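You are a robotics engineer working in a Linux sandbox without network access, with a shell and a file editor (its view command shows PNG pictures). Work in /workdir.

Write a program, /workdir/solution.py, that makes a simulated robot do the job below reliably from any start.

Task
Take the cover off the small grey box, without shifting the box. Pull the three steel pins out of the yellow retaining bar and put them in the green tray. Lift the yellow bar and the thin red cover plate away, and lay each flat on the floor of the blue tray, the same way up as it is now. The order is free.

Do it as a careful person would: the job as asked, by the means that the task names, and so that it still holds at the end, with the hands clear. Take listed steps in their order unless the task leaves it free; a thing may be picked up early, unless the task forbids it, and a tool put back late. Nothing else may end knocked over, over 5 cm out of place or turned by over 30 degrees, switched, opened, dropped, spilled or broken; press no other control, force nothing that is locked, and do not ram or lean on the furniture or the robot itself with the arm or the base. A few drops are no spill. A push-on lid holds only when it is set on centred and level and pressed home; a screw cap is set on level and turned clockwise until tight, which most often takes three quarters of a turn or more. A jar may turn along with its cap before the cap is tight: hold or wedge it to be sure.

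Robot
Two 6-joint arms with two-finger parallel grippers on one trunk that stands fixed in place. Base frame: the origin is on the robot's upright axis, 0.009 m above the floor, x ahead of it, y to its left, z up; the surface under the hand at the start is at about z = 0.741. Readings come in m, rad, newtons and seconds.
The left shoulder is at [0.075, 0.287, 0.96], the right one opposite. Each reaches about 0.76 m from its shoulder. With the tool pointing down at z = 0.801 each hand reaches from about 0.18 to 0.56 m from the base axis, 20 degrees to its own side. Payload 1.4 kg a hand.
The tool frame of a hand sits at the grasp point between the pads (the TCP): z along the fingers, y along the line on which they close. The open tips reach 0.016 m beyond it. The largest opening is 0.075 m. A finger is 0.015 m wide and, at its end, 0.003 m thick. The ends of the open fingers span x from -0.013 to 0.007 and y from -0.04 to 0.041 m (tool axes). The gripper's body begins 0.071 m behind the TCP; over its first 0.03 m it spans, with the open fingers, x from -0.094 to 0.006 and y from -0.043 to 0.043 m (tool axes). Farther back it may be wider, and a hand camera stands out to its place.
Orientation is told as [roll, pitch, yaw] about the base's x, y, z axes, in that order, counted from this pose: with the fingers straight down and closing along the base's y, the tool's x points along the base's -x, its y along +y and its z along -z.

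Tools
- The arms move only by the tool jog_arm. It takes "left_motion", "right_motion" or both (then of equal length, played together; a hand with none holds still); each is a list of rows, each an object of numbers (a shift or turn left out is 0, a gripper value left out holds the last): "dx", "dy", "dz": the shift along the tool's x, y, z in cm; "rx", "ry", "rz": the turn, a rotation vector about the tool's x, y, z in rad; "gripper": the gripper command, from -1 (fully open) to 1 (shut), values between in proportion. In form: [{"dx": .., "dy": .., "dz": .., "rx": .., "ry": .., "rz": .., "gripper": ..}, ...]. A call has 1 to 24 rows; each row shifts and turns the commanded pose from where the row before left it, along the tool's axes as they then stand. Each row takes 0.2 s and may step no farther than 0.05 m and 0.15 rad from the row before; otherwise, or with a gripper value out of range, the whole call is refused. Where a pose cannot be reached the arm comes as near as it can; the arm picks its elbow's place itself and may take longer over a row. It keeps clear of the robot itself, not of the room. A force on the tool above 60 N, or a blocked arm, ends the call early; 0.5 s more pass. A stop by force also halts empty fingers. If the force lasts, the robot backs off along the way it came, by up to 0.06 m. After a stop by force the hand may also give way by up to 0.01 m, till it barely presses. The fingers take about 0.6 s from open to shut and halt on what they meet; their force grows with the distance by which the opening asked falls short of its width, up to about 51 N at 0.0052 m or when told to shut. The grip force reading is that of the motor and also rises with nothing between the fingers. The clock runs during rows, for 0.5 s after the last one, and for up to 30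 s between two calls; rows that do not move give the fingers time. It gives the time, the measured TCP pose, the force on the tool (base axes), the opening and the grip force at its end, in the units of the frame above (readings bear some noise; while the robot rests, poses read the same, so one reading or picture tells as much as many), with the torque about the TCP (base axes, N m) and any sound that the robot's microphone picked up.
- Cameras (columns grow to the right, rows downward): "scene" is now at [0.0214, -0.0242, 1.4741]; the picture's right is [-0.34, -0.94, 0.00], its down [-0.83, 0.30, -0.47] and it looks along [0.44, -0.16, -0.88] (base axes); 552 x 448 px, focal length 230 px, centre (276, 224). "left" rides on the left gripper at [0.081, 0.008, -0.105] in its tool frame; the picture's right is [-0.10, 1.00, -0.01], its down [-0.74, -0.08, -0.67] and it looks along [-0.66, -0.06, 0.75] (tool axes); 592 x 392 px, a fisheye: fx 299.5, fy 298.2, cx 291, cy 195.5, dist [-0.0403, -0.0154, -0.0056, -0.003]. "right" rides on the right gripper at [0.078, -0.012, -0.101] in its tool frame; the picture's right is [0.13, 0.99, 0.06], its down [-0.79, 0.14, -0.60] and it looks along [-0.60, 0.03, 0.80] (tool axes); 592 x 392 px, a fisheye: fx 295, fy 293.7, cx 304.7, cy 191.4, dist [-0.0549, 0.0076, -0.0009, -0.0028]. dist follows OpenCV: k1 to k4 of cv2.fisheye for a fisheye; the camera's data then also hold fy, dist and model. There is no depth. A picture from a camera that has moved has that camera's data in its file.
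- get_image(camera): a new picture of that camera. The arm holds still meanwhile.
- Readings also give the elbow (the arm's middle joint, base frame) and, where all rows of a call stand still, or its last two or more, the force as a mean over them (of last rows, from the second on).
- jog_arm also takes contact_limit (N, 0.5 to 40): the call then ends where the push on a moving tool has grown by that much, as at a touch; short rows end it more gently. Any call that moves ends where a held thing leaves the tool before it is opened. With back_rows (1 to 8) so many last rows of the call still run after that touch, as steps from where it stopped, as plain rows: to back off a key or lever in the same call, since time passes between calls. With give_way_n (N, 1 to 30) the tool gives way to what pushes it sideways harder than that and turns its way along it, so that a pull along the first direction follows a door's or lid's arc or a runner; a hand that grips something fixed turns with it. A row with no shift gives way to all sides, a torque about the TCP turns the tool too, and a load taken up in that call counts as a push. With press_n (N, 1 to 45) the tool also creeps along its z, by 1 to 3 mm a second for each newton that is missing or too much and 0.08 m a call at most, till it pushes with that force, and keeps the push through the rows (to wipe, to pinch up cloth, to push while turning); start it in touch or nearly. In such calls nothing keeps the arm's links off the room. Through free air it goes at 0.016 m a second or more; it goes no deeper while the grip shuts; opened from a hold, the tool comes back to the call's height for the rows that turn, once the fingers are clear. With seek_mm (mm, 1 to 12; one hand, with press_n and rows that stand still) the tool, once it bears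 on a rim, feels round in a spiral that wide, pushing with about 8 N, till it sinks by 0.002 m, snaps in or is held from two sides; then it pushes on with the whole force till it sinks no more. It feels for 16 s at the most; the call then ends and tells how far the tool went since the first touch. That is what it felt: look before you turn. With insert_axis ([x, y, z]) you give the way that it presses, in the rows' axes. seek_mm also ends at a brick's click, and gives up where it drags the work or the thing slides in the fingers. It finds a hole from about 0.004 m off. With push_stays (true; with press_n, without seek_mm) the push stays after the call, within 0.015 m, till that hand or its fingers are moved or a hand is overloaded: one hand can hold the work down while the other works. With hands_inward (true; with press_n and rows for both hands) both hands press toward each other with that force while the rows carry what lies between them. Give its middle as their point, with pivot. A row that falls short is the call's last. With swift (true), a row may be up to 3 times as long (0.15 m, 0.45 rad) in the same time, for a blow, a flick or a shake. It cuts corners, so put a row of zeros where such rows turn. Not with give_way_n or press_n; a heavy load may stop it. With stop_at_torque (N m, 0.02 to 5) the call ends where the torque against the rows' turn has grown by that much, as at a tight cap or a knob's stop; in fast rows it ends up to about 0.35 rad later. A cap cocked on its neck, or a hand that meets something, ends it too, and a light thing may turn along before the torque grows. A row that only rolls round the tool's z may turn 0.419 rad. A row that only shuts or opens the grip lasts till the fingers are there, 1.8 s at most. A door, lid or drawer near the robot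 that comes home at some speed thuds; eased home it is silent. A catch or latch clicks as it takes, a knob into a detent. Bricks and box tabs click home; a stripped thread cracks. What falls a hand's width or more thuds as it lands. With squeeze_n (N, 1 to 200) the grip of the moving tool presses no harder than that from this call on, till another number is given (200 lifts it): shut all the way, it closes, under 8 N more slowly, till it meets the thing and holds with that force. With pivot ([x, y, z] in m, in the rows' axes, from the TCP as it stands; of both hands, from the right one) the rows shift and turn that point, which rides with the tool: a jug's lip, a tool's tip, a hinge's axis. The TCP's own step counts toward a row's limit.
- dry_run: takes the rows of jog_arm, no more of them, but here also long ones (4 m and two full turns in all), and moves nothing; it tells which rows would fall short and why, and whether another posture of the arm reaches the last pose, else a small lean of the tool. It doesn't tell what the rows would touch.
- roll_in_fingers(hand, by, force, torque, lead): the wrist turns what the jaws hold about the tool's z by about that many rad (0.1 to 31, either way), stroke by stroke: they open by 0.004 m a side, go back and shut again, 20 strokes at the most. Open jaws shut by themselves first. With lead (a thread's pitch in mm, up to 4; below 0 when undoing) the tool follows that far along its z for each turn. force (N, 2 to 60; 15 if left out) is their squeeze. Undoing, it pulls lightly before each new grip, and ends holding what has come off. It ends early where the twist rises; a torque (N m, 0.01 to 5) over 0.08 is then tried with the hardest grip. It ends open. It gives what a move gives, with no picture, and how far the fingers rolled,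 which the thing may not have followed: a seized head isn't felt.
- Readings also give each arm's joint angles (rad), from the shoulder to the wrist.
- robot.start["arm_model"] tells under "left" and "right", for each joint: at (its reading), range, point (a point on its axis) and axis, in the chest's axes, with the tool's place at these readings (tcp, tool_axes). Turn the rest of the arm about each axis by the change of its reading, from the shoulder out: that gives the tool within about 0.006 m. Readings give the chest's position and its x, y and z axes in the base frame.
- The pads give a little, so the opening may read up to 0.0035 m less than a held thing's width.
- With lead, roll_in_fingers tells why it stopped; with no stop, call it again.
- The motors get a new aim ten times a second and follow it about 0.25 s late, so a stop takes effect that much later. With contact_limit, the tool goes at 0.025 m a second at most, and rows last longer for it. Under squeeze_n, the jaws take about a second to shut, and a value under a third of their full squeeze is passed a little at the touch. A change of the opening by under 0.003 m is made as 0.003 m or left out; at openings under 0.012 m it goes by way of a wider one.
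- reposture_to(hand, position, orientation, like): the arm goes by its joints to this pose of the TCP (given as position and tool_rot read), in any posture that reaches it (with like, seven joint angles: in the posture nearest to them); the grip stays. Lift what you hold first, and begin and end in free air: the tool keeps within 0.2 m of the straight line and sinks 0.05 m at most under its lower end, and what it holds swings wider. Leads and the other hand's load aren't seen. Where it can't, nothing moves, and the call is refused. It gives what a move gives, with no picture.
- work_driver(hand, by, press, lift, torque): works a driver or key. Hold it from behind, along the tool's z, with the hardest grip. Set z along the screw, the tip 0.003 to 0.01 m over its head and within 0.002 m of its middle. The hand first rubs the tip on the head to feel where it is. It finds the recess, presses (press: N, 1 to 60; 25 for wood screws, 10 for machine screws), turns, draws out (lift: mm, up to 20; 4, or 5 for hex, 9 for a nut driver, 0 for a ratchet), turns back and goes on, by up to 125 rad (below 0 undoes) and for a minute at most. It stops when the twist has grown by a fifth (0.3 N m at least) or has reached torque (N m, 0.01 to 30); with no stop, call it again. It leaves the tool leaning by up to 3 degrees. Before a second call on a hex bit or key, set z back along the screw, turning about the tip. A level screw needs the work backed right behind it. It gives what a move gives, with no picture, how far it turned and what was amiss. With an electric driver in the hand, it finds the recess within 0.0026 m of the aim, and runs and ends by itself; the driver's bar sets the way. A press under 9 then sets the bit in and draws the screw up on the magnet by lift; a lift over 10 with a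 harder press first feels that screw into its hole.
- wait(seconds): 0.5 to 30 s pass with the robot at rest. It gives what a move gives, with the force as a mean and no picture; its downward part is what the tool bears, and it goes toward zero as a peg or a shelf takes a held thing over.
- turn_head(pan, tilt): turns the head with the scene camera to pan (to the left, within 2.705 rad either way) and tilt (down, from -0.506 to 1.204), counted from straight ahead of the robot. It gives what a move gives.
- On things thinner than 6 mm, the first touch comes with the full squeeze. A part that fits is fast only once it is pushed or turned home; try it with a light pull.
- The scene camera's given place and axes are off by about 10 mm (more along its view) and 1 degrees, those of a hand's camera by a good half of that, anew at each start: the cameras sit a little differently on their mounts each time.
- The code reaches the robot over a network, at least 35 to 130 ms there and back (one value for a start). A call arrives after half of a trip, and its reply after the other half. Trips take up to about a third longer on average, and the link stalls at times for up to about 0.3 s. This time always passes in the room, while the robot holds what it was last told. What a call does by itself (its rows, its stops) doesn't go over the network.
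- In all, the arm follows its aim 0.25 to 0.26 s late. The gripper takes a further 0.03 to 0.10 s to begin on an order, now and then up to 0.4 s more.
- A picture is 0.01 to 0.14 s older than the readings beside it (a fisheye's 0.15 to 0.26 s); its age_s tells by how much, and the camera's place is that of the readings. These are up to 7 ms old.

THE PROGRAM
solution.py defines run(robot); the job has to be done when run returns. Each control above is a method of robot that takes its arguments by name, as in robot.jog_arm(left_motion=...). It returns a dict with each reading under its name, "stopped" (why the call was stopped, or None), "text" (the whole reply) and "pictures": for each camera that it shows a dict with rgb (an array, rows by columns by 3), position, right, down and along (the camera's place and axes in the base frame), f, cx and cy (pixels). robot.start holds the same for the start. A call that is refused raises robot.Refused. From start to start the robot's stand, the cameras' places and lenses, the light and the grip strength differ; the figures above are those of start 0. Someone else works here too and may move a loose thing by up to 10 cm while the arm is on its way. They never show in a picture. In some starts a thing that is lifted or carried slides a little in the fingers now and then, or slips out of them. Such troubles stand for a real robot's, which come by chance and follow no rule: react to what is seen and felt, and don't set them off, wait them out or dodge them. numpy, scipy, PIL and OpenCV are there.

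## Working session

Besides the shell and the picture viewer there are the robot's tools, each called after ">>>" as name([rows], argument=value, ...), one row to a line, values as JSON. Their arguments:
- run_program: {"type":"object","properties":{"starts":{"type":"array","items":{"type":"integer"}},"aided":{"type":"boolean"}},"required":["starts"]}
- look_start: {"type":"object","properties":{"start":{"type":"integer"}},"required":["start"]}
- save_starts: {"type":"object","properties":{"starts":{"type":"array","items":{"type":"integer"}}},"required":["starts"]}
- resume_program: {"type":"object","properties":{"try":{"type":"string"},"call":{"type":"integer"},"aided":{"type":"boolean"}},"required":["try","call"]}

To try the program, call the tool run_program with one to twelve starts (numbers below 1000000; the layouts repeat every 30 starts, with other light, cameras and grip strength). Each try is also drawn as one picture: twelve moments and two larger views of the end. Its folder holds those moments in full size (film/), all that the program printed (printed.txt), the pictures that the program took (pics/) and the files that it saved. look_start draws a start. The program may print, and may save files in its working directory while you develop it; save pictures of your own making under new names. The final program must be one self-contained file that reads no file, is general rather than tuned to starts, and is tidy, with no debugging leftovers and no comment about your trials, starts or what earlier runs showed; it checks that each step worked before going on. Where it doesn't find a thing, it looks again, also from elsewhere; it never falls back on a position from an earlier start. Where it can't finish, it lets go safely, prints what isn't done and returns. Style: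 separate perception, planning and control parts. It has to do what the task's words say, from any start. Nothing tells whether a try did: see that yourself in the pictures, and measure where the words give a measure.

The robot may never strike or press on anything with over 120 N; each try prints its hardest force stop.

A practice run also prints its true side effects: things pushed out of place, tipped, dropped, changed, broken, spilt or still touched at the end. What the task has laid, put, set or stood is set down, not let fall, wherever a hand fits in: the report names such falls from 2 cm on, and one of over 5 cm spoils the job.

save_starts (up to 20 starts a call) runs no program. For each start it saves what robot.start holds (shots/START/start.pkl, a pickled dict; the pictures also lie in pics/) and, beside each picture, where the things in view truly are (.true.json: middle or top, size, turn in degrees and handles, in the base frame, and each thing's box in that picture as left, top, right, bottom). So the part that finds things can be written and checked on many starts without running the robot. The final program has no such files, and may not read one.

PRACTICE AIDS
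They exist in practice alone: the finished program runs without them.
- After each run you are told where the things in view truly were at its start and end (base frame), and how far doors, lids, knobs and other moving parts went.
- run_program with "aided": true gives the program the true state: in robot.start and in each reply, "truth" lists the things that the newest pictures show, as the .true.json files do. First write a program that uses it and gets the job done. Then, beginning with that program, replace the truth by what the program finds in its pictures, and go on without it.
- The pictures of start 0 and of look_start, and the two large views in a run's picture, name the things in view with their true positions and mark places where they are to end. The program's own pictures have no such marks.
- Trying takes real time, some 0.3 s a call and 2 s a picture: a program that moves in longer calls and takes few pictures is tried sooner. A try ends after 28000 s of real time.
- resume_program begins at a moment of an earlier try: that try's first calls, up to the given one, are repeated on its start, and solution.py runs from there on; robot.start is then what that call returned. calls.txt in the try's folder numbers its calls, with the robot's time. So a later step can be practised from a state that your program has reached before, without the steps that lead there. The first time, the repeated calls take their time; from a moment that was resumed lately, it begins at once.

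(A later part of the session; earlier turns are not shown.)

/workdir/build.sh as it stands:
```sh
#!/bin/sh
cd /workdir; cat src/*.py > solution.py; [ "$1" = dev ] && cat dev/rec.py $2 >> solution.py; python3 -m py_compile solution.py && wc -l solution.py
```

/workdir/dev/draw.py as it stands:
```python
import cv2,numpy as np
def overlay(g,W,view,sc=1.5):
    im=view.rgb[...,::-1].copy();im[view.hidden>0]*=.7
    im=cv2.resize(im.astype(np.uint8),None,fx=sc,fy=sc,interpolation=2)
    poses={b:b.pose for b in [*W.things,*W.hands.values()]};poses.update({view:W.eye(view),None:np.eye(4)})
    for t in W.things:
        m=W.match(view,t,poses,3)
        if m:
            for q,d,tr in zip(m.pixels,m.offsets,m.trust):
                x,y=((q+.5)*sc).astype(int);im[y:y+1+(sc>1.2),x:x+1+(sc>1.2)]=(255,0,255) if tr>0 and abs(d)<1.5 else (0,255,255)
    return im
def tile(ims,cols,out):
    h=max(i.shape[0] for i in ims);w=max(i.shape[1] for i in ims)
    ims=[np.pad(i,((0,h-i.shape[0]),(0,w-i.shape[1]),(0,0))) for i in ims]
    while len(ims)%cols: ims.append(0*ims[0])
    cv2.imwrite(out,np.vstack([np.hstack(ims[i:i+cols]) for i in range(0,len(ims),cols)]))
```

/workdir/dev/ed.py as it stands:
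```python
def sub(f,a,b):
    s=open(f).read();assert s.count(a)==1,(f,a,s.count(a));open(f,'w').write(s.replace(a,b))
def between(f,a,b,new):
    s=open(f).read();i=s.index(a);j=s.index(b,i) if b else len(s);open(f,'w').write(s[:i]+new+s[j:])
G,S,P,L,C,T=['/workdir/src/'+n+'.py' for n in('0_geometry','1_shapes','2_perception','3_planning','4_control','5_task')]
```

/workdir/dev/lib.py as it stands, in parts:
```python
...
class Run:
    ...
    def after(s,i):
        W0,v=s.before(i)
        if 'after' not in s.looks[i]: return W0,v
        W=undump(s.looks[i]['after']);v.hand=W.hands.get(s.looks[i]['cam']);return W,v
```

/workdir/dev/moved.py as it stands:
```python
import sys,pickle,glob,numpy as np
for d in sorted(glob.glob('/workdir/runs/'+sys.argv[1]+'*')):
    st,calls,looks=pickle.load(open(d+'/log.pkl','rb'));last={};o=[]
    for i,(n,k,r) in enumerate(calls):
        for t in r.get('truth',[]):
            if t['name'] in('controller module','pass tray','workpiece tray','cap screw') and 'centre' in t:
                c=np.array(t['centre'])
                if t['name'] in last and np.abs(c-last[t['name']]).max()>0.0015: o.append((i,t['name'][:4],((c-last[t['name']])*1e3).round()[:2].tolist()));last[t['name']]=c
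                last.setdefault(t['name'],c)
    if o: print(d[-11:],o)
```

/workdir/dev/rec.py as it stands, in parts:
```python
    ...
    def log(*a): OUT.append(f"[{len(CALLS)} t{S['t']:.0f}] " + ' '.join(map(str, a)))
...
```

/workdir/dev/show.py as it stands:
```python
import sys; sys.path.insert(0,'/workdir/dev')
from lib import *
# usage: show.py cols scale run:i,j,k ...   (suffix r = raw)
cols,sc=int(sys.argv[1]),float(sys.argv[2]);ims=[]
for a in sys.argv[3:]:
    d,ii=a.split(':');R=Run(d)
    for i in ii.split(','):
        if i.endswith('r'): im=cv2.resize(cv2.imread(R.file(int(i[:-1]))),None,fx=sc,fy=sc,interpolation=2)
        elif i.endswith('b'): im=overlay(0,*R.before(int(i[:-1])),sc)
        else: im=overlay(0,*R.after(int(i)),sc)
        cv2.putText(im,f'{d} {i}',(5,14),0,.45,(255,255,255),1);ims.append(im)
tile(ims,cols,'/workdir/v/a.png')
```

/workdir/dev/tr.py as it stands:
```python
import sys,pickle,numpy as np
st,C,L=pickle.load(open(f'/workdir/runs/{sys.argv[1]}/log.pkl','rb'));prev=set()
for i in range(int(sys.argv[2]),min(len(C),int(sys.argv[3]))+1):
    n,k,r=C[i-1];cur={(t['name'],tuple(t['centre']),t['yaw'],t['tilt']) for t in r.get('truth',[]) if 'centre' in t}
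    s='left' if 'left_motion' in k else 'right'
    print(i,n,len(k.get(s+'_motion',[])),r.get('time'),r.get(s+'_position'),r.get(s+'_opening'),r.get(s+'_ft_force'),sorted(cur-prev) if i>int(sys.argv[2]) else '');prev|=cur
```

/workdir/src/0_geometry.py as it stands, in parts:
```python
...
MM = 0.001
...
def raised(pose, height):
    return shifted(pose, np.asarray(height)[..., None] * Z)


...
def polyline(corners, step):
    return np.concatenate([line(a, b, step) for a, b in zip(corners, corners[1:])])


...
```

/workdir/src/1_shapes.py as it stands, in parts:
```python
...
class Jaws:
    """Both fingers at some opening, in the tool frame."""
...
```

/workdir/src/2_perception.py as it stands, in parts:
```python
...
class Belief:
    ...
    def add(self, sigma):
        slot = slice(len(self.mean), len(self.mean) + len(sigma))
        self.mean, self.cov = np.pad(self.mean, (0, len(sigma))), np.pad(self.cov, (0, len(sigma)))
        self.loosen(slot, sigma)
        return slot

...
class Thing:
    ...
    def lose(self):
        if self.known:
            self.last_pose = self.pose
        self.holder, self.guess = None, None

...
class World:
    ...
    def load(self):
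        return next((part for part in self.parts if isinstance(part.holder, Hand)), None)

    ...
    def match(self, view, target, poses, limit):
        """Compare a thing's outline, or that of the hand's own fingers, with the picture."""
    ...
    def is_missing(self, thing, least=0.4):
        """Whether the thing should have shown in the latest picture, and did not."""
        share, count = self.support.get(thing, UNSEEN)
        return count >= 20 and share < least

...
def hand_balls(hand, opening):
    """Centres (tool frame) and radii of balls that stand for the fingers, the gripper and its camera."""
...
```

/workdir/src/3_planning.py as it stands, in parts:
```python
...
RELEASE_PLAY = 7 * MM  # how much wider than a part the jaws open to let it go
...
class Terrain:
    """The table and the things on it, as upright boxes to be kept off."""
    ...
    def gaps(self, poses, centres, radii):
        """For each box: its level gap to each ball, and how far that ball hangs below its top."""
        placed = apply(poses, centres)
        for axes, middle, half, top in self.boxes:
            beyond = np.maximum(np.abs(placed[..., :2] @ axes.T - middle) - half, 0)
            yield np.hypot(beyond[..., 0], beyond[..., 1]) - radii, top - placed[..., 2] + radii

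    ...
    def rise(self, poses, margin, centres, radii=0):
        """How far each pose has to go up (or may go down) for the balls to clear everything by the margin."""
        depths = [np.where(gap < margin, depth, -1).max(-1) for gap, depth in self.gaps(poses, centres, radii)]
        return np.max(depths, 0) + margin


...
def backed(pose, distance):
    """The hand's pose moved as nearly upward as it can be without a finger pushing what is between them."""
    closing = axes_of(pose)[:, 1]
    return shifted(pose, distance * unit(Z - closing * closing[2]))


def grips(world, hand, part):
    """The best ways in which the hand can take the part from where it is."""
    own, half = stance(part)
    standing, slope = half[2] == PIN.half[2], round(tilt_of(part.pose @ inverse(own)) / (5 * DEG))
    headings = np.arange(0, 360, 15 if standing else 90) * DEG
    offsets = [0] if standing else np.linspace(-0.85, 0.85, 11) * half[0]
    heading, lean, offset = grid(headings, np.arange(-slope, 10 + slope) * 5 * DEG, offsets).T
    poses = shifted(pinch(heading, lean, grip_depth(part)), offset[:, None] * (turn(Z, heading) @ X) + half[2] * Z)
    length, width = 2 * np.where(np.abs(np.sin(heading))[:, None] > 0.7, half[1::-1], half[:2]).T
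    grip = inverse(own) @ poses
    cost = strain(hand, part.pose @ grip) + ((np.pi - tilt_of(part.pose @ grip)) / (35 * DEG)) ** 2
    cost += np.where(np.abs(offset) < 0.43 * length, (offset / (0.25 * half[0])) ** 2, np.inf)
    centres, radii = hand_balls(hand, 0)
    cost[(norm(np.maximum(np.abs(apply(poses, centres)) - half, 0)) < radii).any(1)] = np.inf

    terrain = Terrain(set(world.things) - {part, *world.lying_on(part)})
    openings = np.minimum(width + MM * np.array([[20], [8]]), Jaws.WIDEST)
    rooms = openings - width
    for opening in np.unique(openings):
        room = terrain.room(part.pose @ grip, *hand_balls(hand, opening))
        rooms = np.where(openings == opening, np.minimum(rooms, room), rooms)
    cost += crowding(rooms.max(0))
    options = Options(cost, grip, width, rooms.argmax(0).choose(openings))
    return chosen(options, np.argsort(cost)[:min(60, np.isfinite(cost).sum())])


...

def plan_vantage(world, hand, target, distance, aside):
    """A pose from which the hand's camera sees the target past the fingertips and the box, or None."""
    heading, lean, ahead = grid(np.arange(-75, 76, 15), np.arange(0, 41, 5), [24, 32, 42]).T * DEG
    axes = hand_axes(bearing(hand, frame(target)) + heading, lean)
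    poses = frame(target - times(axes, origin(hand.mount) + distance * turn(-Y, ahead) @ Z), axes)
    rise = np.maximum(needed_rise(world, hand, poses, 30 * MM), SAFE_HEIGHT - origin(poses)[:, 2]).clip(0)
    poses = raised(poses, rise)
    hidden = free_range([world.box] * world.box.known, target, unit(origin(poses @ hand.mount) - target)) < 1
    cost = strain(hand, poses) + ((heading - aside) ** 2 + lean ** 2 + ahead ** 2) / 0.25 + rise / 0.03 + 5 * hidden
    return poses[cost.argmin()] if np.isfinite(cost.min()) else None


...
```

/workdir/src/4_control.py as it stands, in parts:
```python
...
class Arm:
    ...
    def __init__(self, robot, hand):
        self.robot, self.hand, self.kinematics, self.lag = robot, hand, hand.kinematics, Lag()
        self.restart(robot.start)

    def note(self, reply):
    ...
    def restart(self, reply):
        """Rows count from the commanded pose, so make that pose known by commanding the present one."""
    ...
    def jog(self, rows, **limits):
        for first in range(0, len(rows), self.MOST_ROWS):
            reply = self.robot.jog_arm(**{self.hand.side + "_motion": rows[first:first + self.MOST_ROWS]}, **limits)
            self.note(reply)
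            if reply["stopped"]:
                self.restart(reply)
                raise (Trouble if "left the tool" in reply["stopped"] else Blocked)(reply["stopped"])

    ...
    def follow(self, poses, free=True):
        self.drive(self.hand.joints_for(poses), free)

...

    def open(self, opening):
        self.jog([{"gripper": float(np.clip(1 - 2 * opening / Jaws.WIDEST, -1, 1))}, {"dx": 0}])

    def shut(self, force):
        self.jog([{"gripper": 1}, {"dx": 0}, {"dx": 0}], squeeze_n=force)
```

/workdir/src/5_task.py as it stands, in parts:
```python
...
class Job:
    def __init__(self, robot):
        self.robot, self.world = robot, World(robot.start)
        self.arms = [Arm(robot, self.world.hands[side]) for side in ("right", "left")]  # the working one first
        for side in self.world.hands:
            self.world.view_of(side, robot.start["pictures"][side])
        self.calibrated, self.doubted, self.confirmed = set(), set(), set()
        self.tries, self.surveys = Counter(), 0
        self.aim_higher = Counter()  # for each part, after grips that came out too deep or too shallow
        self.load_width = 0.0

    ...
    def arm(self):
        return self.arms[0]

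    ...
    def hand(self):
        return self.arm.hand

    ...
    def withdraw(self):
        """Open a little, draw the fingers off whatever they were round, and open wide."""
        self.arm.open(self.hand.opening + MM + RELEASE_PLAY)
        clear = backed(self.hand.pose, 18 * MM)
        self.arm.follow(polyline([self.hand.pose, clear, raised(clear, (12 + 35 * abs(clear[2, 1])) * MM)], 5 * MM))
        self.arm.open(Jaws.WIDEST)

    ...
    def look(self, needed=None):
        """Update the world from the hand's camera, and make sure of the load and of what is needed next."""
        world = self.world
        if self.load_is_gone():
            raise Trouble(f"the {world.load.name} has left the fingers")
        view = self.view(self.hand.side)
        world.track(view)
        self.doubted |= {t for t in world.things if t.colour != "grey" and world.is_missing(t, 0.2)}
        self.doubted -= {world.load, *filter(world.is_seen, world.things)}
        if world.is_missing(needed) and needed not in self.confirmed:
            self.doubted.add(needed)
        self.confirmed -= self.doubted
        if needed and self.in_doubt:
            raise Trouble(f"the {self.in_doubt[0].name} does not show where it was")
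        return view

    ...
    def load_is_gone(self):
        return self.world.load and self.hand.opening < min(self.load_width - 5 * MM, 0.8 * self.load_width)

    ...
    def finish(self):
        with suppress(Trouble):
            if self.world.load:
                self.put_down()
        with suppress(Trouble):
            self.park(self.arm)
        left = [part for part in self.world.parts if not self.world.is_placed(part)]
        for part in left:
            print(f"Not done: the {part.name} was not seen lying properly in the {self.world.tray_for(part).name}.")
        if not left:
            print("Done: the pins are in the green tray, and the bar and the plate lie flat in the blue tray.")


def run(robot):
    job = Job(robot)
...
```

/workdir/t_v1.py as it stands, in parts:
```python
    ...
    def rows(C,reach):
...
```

```bash
cd /workdir && sed -i "s|^    st,calls,looks|    if not glob.glob(d+'/log.pkl'): continue\n    st,calls,looks|" dev/moved.py; python3 dev/moved.py '0[12]' | cut -c1-260; python3 dev/tr.py 020_start46 160 175 | cut -c1-100;  OMP_NUM_THREADS=1 python3 dev/show.py 3 1.0 020_start46:42,43,44,49,50,51
```

```text
/014_start2 [(164, 'work', [1.0, -2.0])]
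016_start29 [(864, 'cont', [38.0, 40.0]), (890, 'pass', [4.0, -3.0]), (1211, 'pass', [-9.0, -10.0]), (1214, 'pass', [34.0, 27.0]), (1229, 'pass', [23.0, -18.0]), (1306, 'pass', [2.0, -1.0])]
019_start43 [(350, 'cap ', [7.0, -5.0]), (367, 'cap ', [0.0, 0.0]), (370, 'cap ', [-118.0, -141.0]), (374, 'cap ', [0.0, -2.0]), (377, 'cap ', [1.0, 0.0])]
019_start48 [(141, 'cont', [4.0, -2.0]), (141, 'pass', [-12.0, 2.0]), (183, 'cont', [7.0, -2.0])]
020_start43 [(68, 'cont', [2.0, 2.0])]
020_start46 [(169, 'cont', [9.0, -12.0]), (202, 'cont', [2.0, -4.0])]
020_start50 [(76, 'pass', [-2.0, 4.0])]
160 jog_arm 2 275.8 [0.4371, 0.0542, 0.8777] 0.018 [-0.3, 0.5, 0.4] 
161 jog_arm 16 279.6 [0.4516, 0.0408, 0.7956] 0.018 [-3.6, -3.2, -0.9] []
162 wait 0 280.7 [0.4517, 0.0406, 0.7954] 0.018 [-2.5, -1.9, -0.4] []
163 get_image 0 None None None None []
164 jog_arm 9 283.4 [0.454, 0.0408, 0.7763] 0.018 [-1.1, -0.1, -0.5] []
165 wait 0 284.4 [0.454, 0.0407, 0.7763] 0.018 [-0.1, 0.2, -0.3] []
166 get_image 0 None None None None []
167 jog_arm 2 286.1 [0.454, 0.0407, 0.7763] 0.0259 [-0.2, 0.7, -0.7] [('controller module', (0.5, 0.
168 jog_arm 12 289.1 [0.4549, 0.0408, 0.8039] 0.0259 [1.2, 0.9, -1.1] []
169 wait 0 290.1 [0.4548, 0.0408, 0.804] 0.0259 [1.4, 1.2, -0.8] []
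170 jog_arm 2 291.5 [0.4545, 0.0407, 0.8025] 0.0746 [1.9, 1.8, -0.7] [('blank plate', (0.507, 0.006,
171 jog_arm 20 296.1 [0.4546, 0.0397, 0.8743] 0.0746 [-0.4, 0.2, -0.7] []
172 wait 0 297.2 [0.4546, 0.0397, 0.8744] 0.0746 [0.8, 0.9, -1.4] []
173 jog_arm 10 299.8 [0.4622, -0.0092, 0.9092] 0.0746 [-3.9, -2.4, -1.7] []
174 wait 0 300.9 [0.4622, -0.0092, 0.9093] 0.0746 [-2.7, -2.2, -1.5] []
175 get_image 0 None None None None []
```

View /workdir/v/a.png

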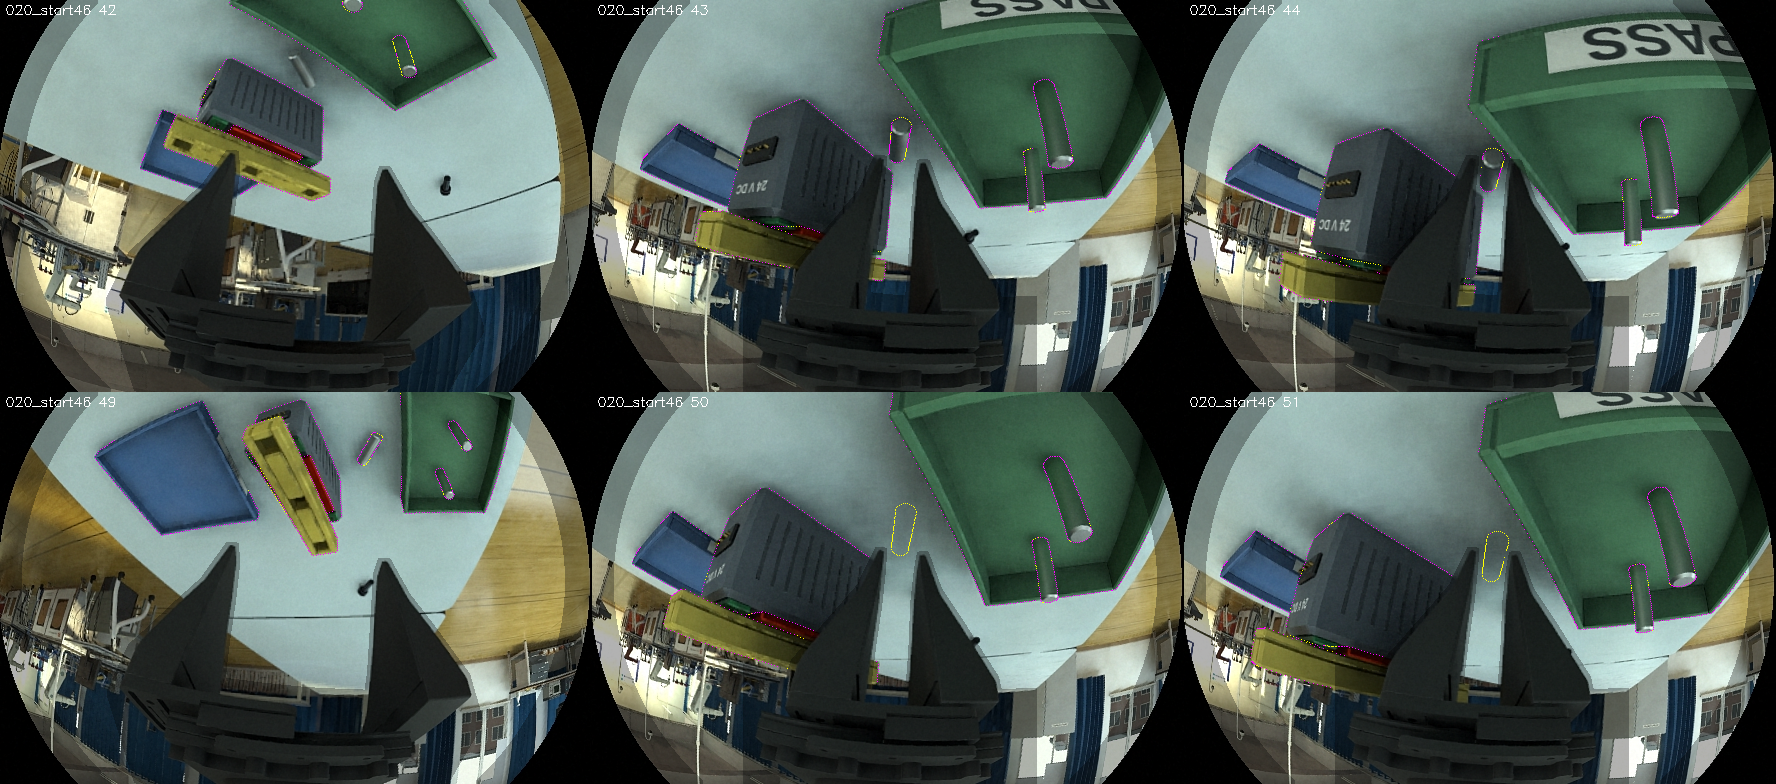

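```bash
cd /workdir && sed -n 20,28p runs/020_start43/log.txt | cut -c1-190; python3 dev/tr.py 020_start43 63 73 | cut -c1-160; echo; sed -n 21,28p runs/020_start50/log.txt | cut -c1-190;  python3 dev/tr.py 020_start50 70 80 | cut -c1-160; python3 - <<'E'
import glob,re
for f in sorted(glob.glob('/workdir/runs/0[12][3-790]*/log.txt')):
    if '016_start29' in f or '019_start48' in f or '020_start46' in f: continue
    o=[]
    for l in open(f):
        if '] look' in l and '|' in l:
            t=l.split('|')[1].split()
            for k,x in enumerate(t):
                m=re.match(r'(\w+):([\d.]+)/(\d+)',x)
                if m and (m[1] in('blu','red','yel') or k==0) and float(m[2])<0.3 and int(m[3])>=20: o.append((l.split()[3],l.split("'")[3][:4],x))
    if o: print(f[14:26],o[:6])
E
```

```text
[55 t98] look 14 ['search', 'look_at', 'look']  | gre:1.00/105 blu:0.99/98 gre:1.00/126 red:1.00/49 yel:0.97/74 pin2:- pin3:-
[58 t103] look 15 ['search', 'look_at', 'look']  | gre:0.99/124 blu:1.00/119 gre:0.96/90 red:1.00/33 yel:1.00/106 pin2:0.90/39 pin3:0.91/47
[61 t109] look 16 ['search', 'look_at', 'look']  | gre:1.00/154 blu:1.00/66 gre:0.90/87 red:1.00/34 yel:1.00/103 pin2:0.85/39 pin3:0.94/47
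[61 t109] LOCATE pin 1 [435.8 -18.6  18. ] yaw 37 tilt 0 sure 1.2 cpu 1.3 []
[61 t109] plan_pick pin 1 right cost 3.80 w 10/30 lean 40/40 head -23/-10 grip [-1.9  3.2 17.8] spot [-24.    0.    9.5] yaw 0 tilt 0 q3 1.59/1.55 cpu 0.1
[65 t119] look 17 ['pick', 'approach', 'look']  | gre:1.00/112 blu:1.00/49 gre:0.95/107 red:0.77/35 yel:0.69/55 pin1:0.78/101 pin2:1.00/12 pin3:-
[68 t124] look 18 ['pick', 'approach', 'look']  | gre:1.00/115 blu:1.00/47 gre:0.98/100 red:0.80/10 yel:0.84/37 pin1:0.82/94 pin2:- pin3:-
[69 t127] shut [(0.0086, 34.2)]
[70 t127] look 19 ['take', 'pick', 'look']  | gre:1.00/113 blu:1.00/59 gre:0.74/114 red:1.00/7 yel:0.89/38 pin1:0.96/45 pin2:1.00/6 pin3:-
63 jog_arm 15 118.0 [0.4312, -0.022, 0.8078] 0.0304 [-1.2, -2.2, -0.3] 
64 wait 0 119.2 [0.4312, -0.0219, 0.8078] 0.0304 [-1.5, -2.0, -0.7] []
65 get_image 0 None None None None []
66 jog_arm 11 122.6 [0.4331, -0.0174, 0.7802] 0.0304 [3.4, 3.3, -0.6] []
67 wait 0 123.8 [0.4333, -0.0177, 0.7799] 0.0304 [1.1, 1.1, -0.4] []
68 get_image 0 None None None None []
69 jog_arm 3 126.7 [0.4323, -0.0192, 0.7796] 0.0086 [0.8, 2.3, 1.1] [('blank plate', (0.49, -0.002, 0.807), -130.0, 0), ('controller module', (0.491, -0.001, 0.
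70 get_image 0 None None None None []
71 jog_arm 10 129.7 [0.4313, -0.0194, 0.8005] 0.0086 [2.7, 2.8, -0.2] [('dowel pin', (0.433, -0.018, 0.784), -130.0, 0)]
72 wait 0 130.8 [0.4309, -0.0201, 0.8] 0.0086 [2.8, 3.7, -0.1] [('dowel pin', (0.433, -0.018, 0.783), -130.0, 1)]
73 wait 0 132.0 [0.4309, -0.0201, 0.8] 0.0086 [2.6, 2.2, -0.6] []

[59 t101] LOCATE pin 1 [449.8  47.5   5. ] yaw -19 tilt 90 sure 1.4 cpu 1.3 []
[59 t101] plan_pick pin 1 right cost 19.57 w 36/44 lean 25/25 head -19/12 grip [-0.1 15.  -0. ] spot [-24.    0.   -3.5] yaw -30 tilt 0 q3 1.09/1.17 cpu 0.1
[63 t110] look 16 ['pick', 'approach', 'look']  | gre:1.00/148 blu:1.00/31 gre:0.77/44 red:0.91/34 yel:0.43/28 pin1:0.64/28 pin2:- pin3:-
[66 t114] look 17 ['pick', 'approach', 'look']  | gre:1.00/134 blu:1.00/29 gre:0.70/50 red:0.97/34 yel:1.00/1 pin1:0.29/17 pin2:- pin3:-
[76 t129] PRINT Trouble: the fingers did not get round the pin 1
[85 t146] look 18 ['confirm', 'look_at', 'look'] MISSING pin 1 | gre:0.72/116 blu:0.99/104 gre:0.91/88 red:1.00/14 yel:0.99/78 pin1:0.32/60 pin2:- pin3:-
[88 t151] look 19 ['confirm', 'look_at', 'look'] MISSING pin 1 | gre:0.90/115 blu:0.98/45 gre:0.78/129 red:1.00/55 yel:0.98/128 pin1:0.20/60 pin2:0.89/18 pin3:0.98/50
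[91 t156] look 20 ['confirm', 'look_at', 'look']  | gre:0.93/156 blu:1.00/60 gre:0.98/83 red:1.00/32 yel:0.98/87 pin1:0.40/60 pin2:0.91/34 pin3:0.98/42
70 wait 0 119.9 [0.4421, 0.0571, 0.783] 0.0439 [-0.7, -3.2, -0.1] 
71 jog_arm 6 121.7 [0.4416, 0.0585, 0.7831] 0.0439 [2.4, 2.0, 1.2] [('pass tray', (0.421, 0.121, 0.767), -48.0, 0)]
72 wait 0 122.8 [0.4416, 0.0585, 0.783] 0.0439 [2.2, 1.6, 1.8] []
73 jog_arm 6 124.6 [0.4426, 0.0583, 0.7815] 0.0439 [4.6, 2.7, 1.2] []
74 wait 0 125.7 [0.4425, 0.0583, 0.7814] 0.0439 [3.4, 4.3, 1.5] []
75 jog_arm 6 127.5 [0.4424, 0.0583, 0.7812] 0.0439 [1.5, 0.9, 1.8] []
76 wait 0 128.6 [0.4424, 0.0583, 0.7812] 0.0439 [2.8, 2.5, 1.6] []
77 jog_arm 2 129.8 [0.4414, 0.0571, 0.7812] 0.0518 [-0.2, -0.4, 0.8] [('blank plate', (0.51, 0.024, 0.817), -137.0, 0), ('controller module', (0.51, 0.024, 0.78
78 jog_arm 12 132.8 [0.4401, 0.0542, 0.8095] 0.0518 [1.4, 0.3, 0.3] []
79 wait 0 133.9 [0.4401, 0.0542, 0.8095] 0.0518 [-0.3, -0.8, 0.0] []
80 jog_arm 2 135.1 [0.4398, 0.0542, 0.8095] 0.0749 [-1.3, -0.9, -0.9] []
017_start33/ [('66', 'pick', 'red:0.23/120'), ('67', 'look', 'red:0.26/88'), ('68', 'look', 'red:0.00/88'), ('69', 'look', 'red:0.27/88')]
017_start41/ [('43', 'appr', 'red:0.21/28')]
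```

```bash
cd /workdir && cat > /tmp/q.py <<'E'
import sys; sys.path.insert(0,'/workdir/dev')
from lib import *
for d,ii in (('020_start43',(17,18,19)),('020_start46',(43,44,50,51)),('020_start50',(16,17))):
    R=Run(d)
    for i in ii:
        W,v=R.after(i);h=v.hand;c,r=hand_balls(h,h.opening);o=[]
        for t in W.things:
            T=Terrain([t]);best=(1,None)
            for g,dp in list(T.gaps(h.pose,c,r))[1:]:
                g=np.where(dp>2*MM,g,1)
                if g.min()<best[0]: best=(g.min(),c[g.argmin()]*1e3)
            if best[0]<0.02: o.append((t.name,round(best[0]*1e3,1),best[1].round().tolist()))
        print(d,i,o)
E
OMP_NUM_THREADS=1 python3 /tmp/q.py | sed 's/np.float64//g'; OMP_NUM_THREADS=1 python3 dev/show.py 3 1.0 020_start43:16,17,18
```

```text
020_start43 17 [('grey box', (7.5), [-3.0, 15.0, 15.0]), ('red plate', (10.4), [-3.0, 15.0, 15.0]), ('yellow bar', (6.2), [-16.0, -20.0, 0.0])]
020_start43 18 [('grey box', (6.3), [-16.0, -15.0, 0.0]), ('red plate', (9.1), [-25.0, 15.0, -10.0]), ('yellow bar', (3.6), [-36.0, -26.0, -22.0]), ('pin 1', (7.0), [7.0, -15.0, 15.0])]
020_start43 19 [('grey box', (0.2), [-3.0, -7.0, 15.0]), ('red plate', (7.8), [-25.0, 11.0, -10.0]), ('yellow bar', (6.1), [-36.0, -16.0, -22.0]), ('pin 1', (0.0), [7.0, 4.0, 15.0])]
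020_start46 43 [('green tray', (14.2), [7.0, 12.0, 15.0]), ('grey box', (15.2), [-16.0, -14.0, 0.0]), ('red plate', (14.9), [-25.0, -16.0, -10.0]), ('yellow bar', (16.6), [-36.0, -20.0, -22.0])]
020_start46 44 [('green tray', (9.8), [9.0, 14.0, 0.0]), ('grey box', (5.1), [-36.0, -20.0, -22.0]), ('red plate', (7.6), [-36.0, -20.0, -22.0]), ('yellow bar', (7.8), [-48.0, -26.0, -36.0]), ('pin 3', (3.2), [7.0, -9.0, 15.0])]
020_start46 50 [('grey box', (15.6), [-25.0, -16.0, -10.0]), ('red plate', (17.6), [-25.0, -16.0, -10.0]), ('yellow bar', (17.4), [-36.0, -20.0, -22.0])]
020_start46 51 [('green tray', (14.7), [9.0, 14.0, 0.0]), ('grey box', (9.4), [-36.0, -20.0, -22.0]), ('red plate', (11.4), [-36.0, -20.0, -22.0]), ('yellow bar', (9.6), [-48.0, -26.0, -36.0]), ('pin 3', (3.4), [7.0, 9.0, 15.0])]
020_start50 16 [('green tray', (8.6), [7.0, 24.0, 15.0]), ('grey box', (8.0), [-25.0, -29.0, -10.0]), ('red plate', (18.5), [-25.0, -22.0, -10.0]), ('yellow bar', (11.6), [-36.0, -33.0, -22.0])]
020_start50 17 [('green tray', (1.6), [9.0, 27.0, 0.0]), ('grey box', (7.7), [-25.0, -29.0, -10.0]), ('red plate', (12.2), [-36.0, -22.0, -22.0]), ('yellow bar', (11.6), [-36.0, -33.0, -22.0])]
```

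View /workdir/v/a.png

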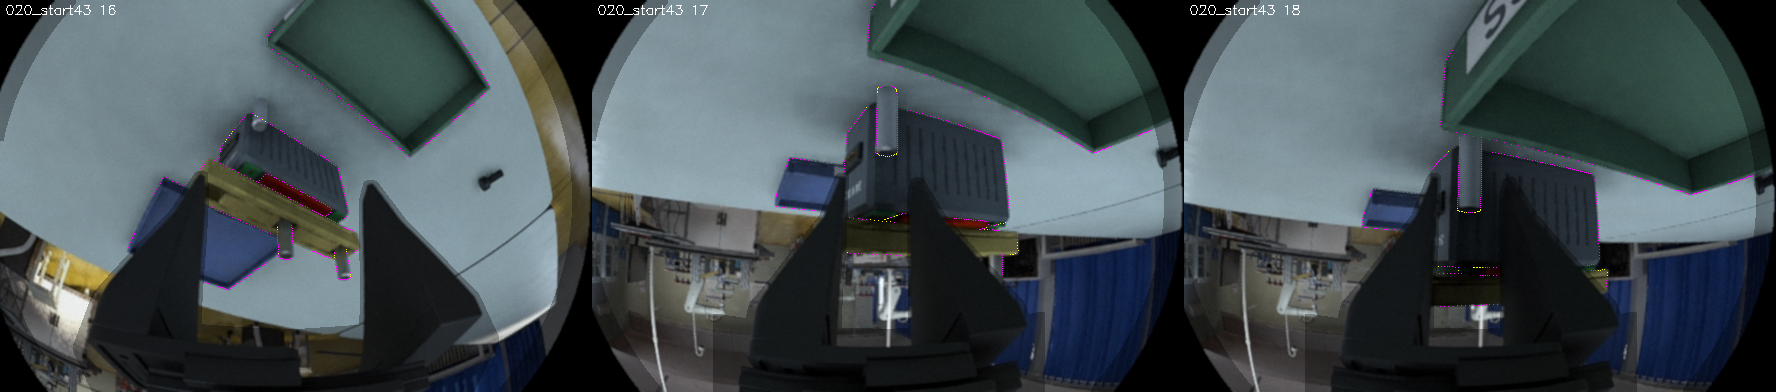

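```bash
cd /workdir && python3 - <<'E'
import sys; sys.path.insert(0,'dev')
from ed import *
sub(L,'''    for opening in np.unique(openings):
        room = terrain.room(part.pose @ grip, *hand_balls(hand, opening))
        rooms = np.where(openings == opening, np.minimum(rooms, room), rooms)
''','''    for passed in np.unique([width, *openings]):  # the openings that the jaws pass as they shut
        room = terrain.room(part.pose @ grip, *hand_balls(hand, passed))
        rooms = np.where((width <= passed) & (passed <= openings), np.minimum(rooms, room), rooms)
''')
sub(L,'''def plan_vantage(''','''def plan_withdrawal(world, hand):
    """A path that draws the fingers off whatever they are round, and up to where they can open wide."""
    clear, terrain = backed(hand.pose, 18 * MM), Terrain(world.things)
    rises = [terrain.rise(clear, 8 * MM, *hand_balls(hand, opening)) for opening in np.linspace(0, Jaws.WIDEST, 5)]
    return polyline([hand.pose, clear, raised(clear, max(*rises, (12 + 35 * abs(clear[2, 1])) * MM))], 5 * MM)


def plan_vantage(''')
between(T,'''        """Open a little, draw''',"        self.arm.open(Jaws.WIDEST)",'''        if self.arm.is_shut:
            self.arm.open(self.hand.opening + MM + RELEASE_PLAY)
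        self.arm.follow(plan_withdrawal(self.world, self.hand))
''')
sub(C,'''        self.restart(robot.start)
''','''        self.is_shut = False
        self.restart(robot.start)
''')
sub(C,'''    def open(self, opening):
''','''    def open(self, opening):
        self.is_shut = False
''')
sub(C,'''    def shut(self, force):
''','''    def shut(self, force):
        self.is_shut = True
''')
sub(T,'''        if world.is_missing(needed) and needed not in self.confirmed:
''','''        if world.is_missing(needed, 0.1 if needed in self.confirmed else 0.4):
''')
E
for s in 43 48 50; do echo == $s; grep "LOCATE\|DROP\|not found" runs/020_start$s/log.txt | sed -e 's/cpu.*//' | cut -c1-100 | head -12; done
```

```text
== 43
[37 t64] PRINT DROP pin 1 0.27 [-46.  35. 102.]
[52 t90] LOCATE pin 1 [435.8 -18.6  18. ] yaw 161 tilt 0 sure 0.9 
[61 t109] LOCATE pin 1 [435.8 -18.6  18. ] yaw 37 tilt 0 sure 1.2 
[139 t239] PRINT DROP pin 3 0.64 [-0. 91. 54.]
[156 t268] LOCATE pin 3 [421.6  55.6  22.2] yaw 74 tilt 0 sure 0.8 
[165 t288] LOCATE pin 3 [421.2  54.8  22.2] yaw -26 tilt 0 sure 0.6 
[174 t306] LOCATE pin 3 [416.8  59.    9.2] yaw -43 tilt 90 sure 0.4 
[183 t325] LOCATE pin 3 [419.   55.2  22.2] yaw 157 tilt 0 sure 0.5 
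[193 t345] LOCATE pin 3 [ 518.9 -111.5    5. ] yaw 126 tilt 90 sure 0.6 
[203 t365] LOCATE pin 3 [448.2 -44.9  85.3] yaw -16 tilt 90 sure 0.6 
[203 t365] PRINT Trouble: not found: pin 3
[216 t391] LOCATE pin 3 [421.2  56.4  22.2] yaw 4 tilt 0 sure 0.8 
== 48
[35 t57] PRINT DROP pin 1 0.62 [-39.  76.  56.]
[53 t89] LOCATE pin 1 [394.8   5.9   9.4] yaw 142 tilt 90 sure 0.6 
[63 t108] LOCATE pin 1 [344.2  93.2  30.3] yaw 4 tilt 90 sure 0.3 
[73 t127] LOCATE pin 1 [417.6  11.9  18. ] yaw -93 tilt 0 sure 0.7 
[83 t146] LOCATE pin 1 [393.    1.9   9.3] yaw -87 tilt 90 sure 0.6 
[92 t165] LOCATE pin 1 [399.8   0.7   5. ] yaw -58 tilt 90 sure 0.8 
[102 t184] LOCATE pin 1 [394.6   5.4   9.4] yaw 146 tilt 90 sure 0.6 
[111 t200] LOCATE pin 1 [ 527.8 -105.8   19.4] yaw 114 tilt 90 sure 0.5 
[111 t200] PRINT Trouble: not found: pin 1
[126 t228] LOCATE pin 1 [388.8   8.    9.4] yaw -76 tilt 90 sure 0.4 
[135 t246] LOCATE pin 1 [346.2 168.8   5. ] yaw 179 tilt 90 sure 0.4 
[145 t265] LOCATE pin 1 [407.1  16.4  30.4] yaw -106 tilt 90 sure 0.8 
== 50
[32 t53] PRINT DROP pin 1 0.58 [-41.  65.  55.]
[50 t83] LOCATE pin 1 [448.3  49.5   5. ] yaw -23 tilt 90 sure 1.2 
[59 t101] LOCATE pin 1 [449.8  47.5   5. ] yaw -19 tilt 90 sure 1.4 
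[102 t174] LOCATE pin 1 [450.7  42.6   5. ] yaw -27 tilt 90 sure 1.6 
[112 t193] LOCATE pin 1 [454.6  44.4   5. ] yaw -19 tilt 90 sure 1.6 
[151 t262] LOCATE pin 1 [436.3  28.4   5. ] yaw -24 tilt 90 sure 1.8 
[161 t282] LOCATE pin 1 [437.8  28.4   5. ] yaw -20 tilt 90 sure 1.8 
[206 t366] LOCATE pin 1 [414.7  11.3   5. ] yaw 138 tilt 90 sure 1.8 
[215 t385] LOCATE pin 1 [415.5  13.1   5. ] yaw -29 tilt 90 sure 1.7 
[298 t515] PRINT DROP pin 3 0.36 [-20.  47.  91.]
[312 t537] LOCATE pin 3 [469.1  41.9  18. ] yaw -99 tilt 0 sure 0.7 
[321 t556] LOCATE pin 3 [470.5  42.8  18. ] yaw -3 tilt 0 sure 0.9 
```

```bash
cd /workdir && python3 - <<'E'
import sys; sys.path.insert(0,'dev')
from ed import *
sub(C,'''            reply = self.robot.jog_arm(**{self.hand.side + "_motion": rows[first:first + self.MOST_ROWS]}, **limits)
''','''            motion = {self.hand.side + "_motion": rows[first:first + self.MOST_ROWS]}
            try:
                reply = self.robot.jog_arm(**motion, **limits)
            except self.robot.Refused as refusal:
                reply = {**self.robot.wait(seconds=0.5), "stopped": f"refused: {refusal}"}
''')
sub(T,'''        self.calibrated, self.doubted, self.confirmed = set(), set(), set()
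''','''        self.calibrated, self.doubted, self.confirmed, self.slipped = set(), set(), set(), set()
''')
sub(T,'''        if self.load_is_gone():
            self.world.load.lose()
''','''        if self.load_is_gone():
            self.slipped.add(self.world.load)
            self.world.load.lose()
''')
sub(T,'''lie flat in the blue tray.")
''','''lie flat in the blue tray.")
        if self.world.plate in self.slipped:
            print("Not checked: the plate slipped out on the way, and its two faces look alike.")
''')
E
./build.sh dev
```

```text
1823 solution.py
```

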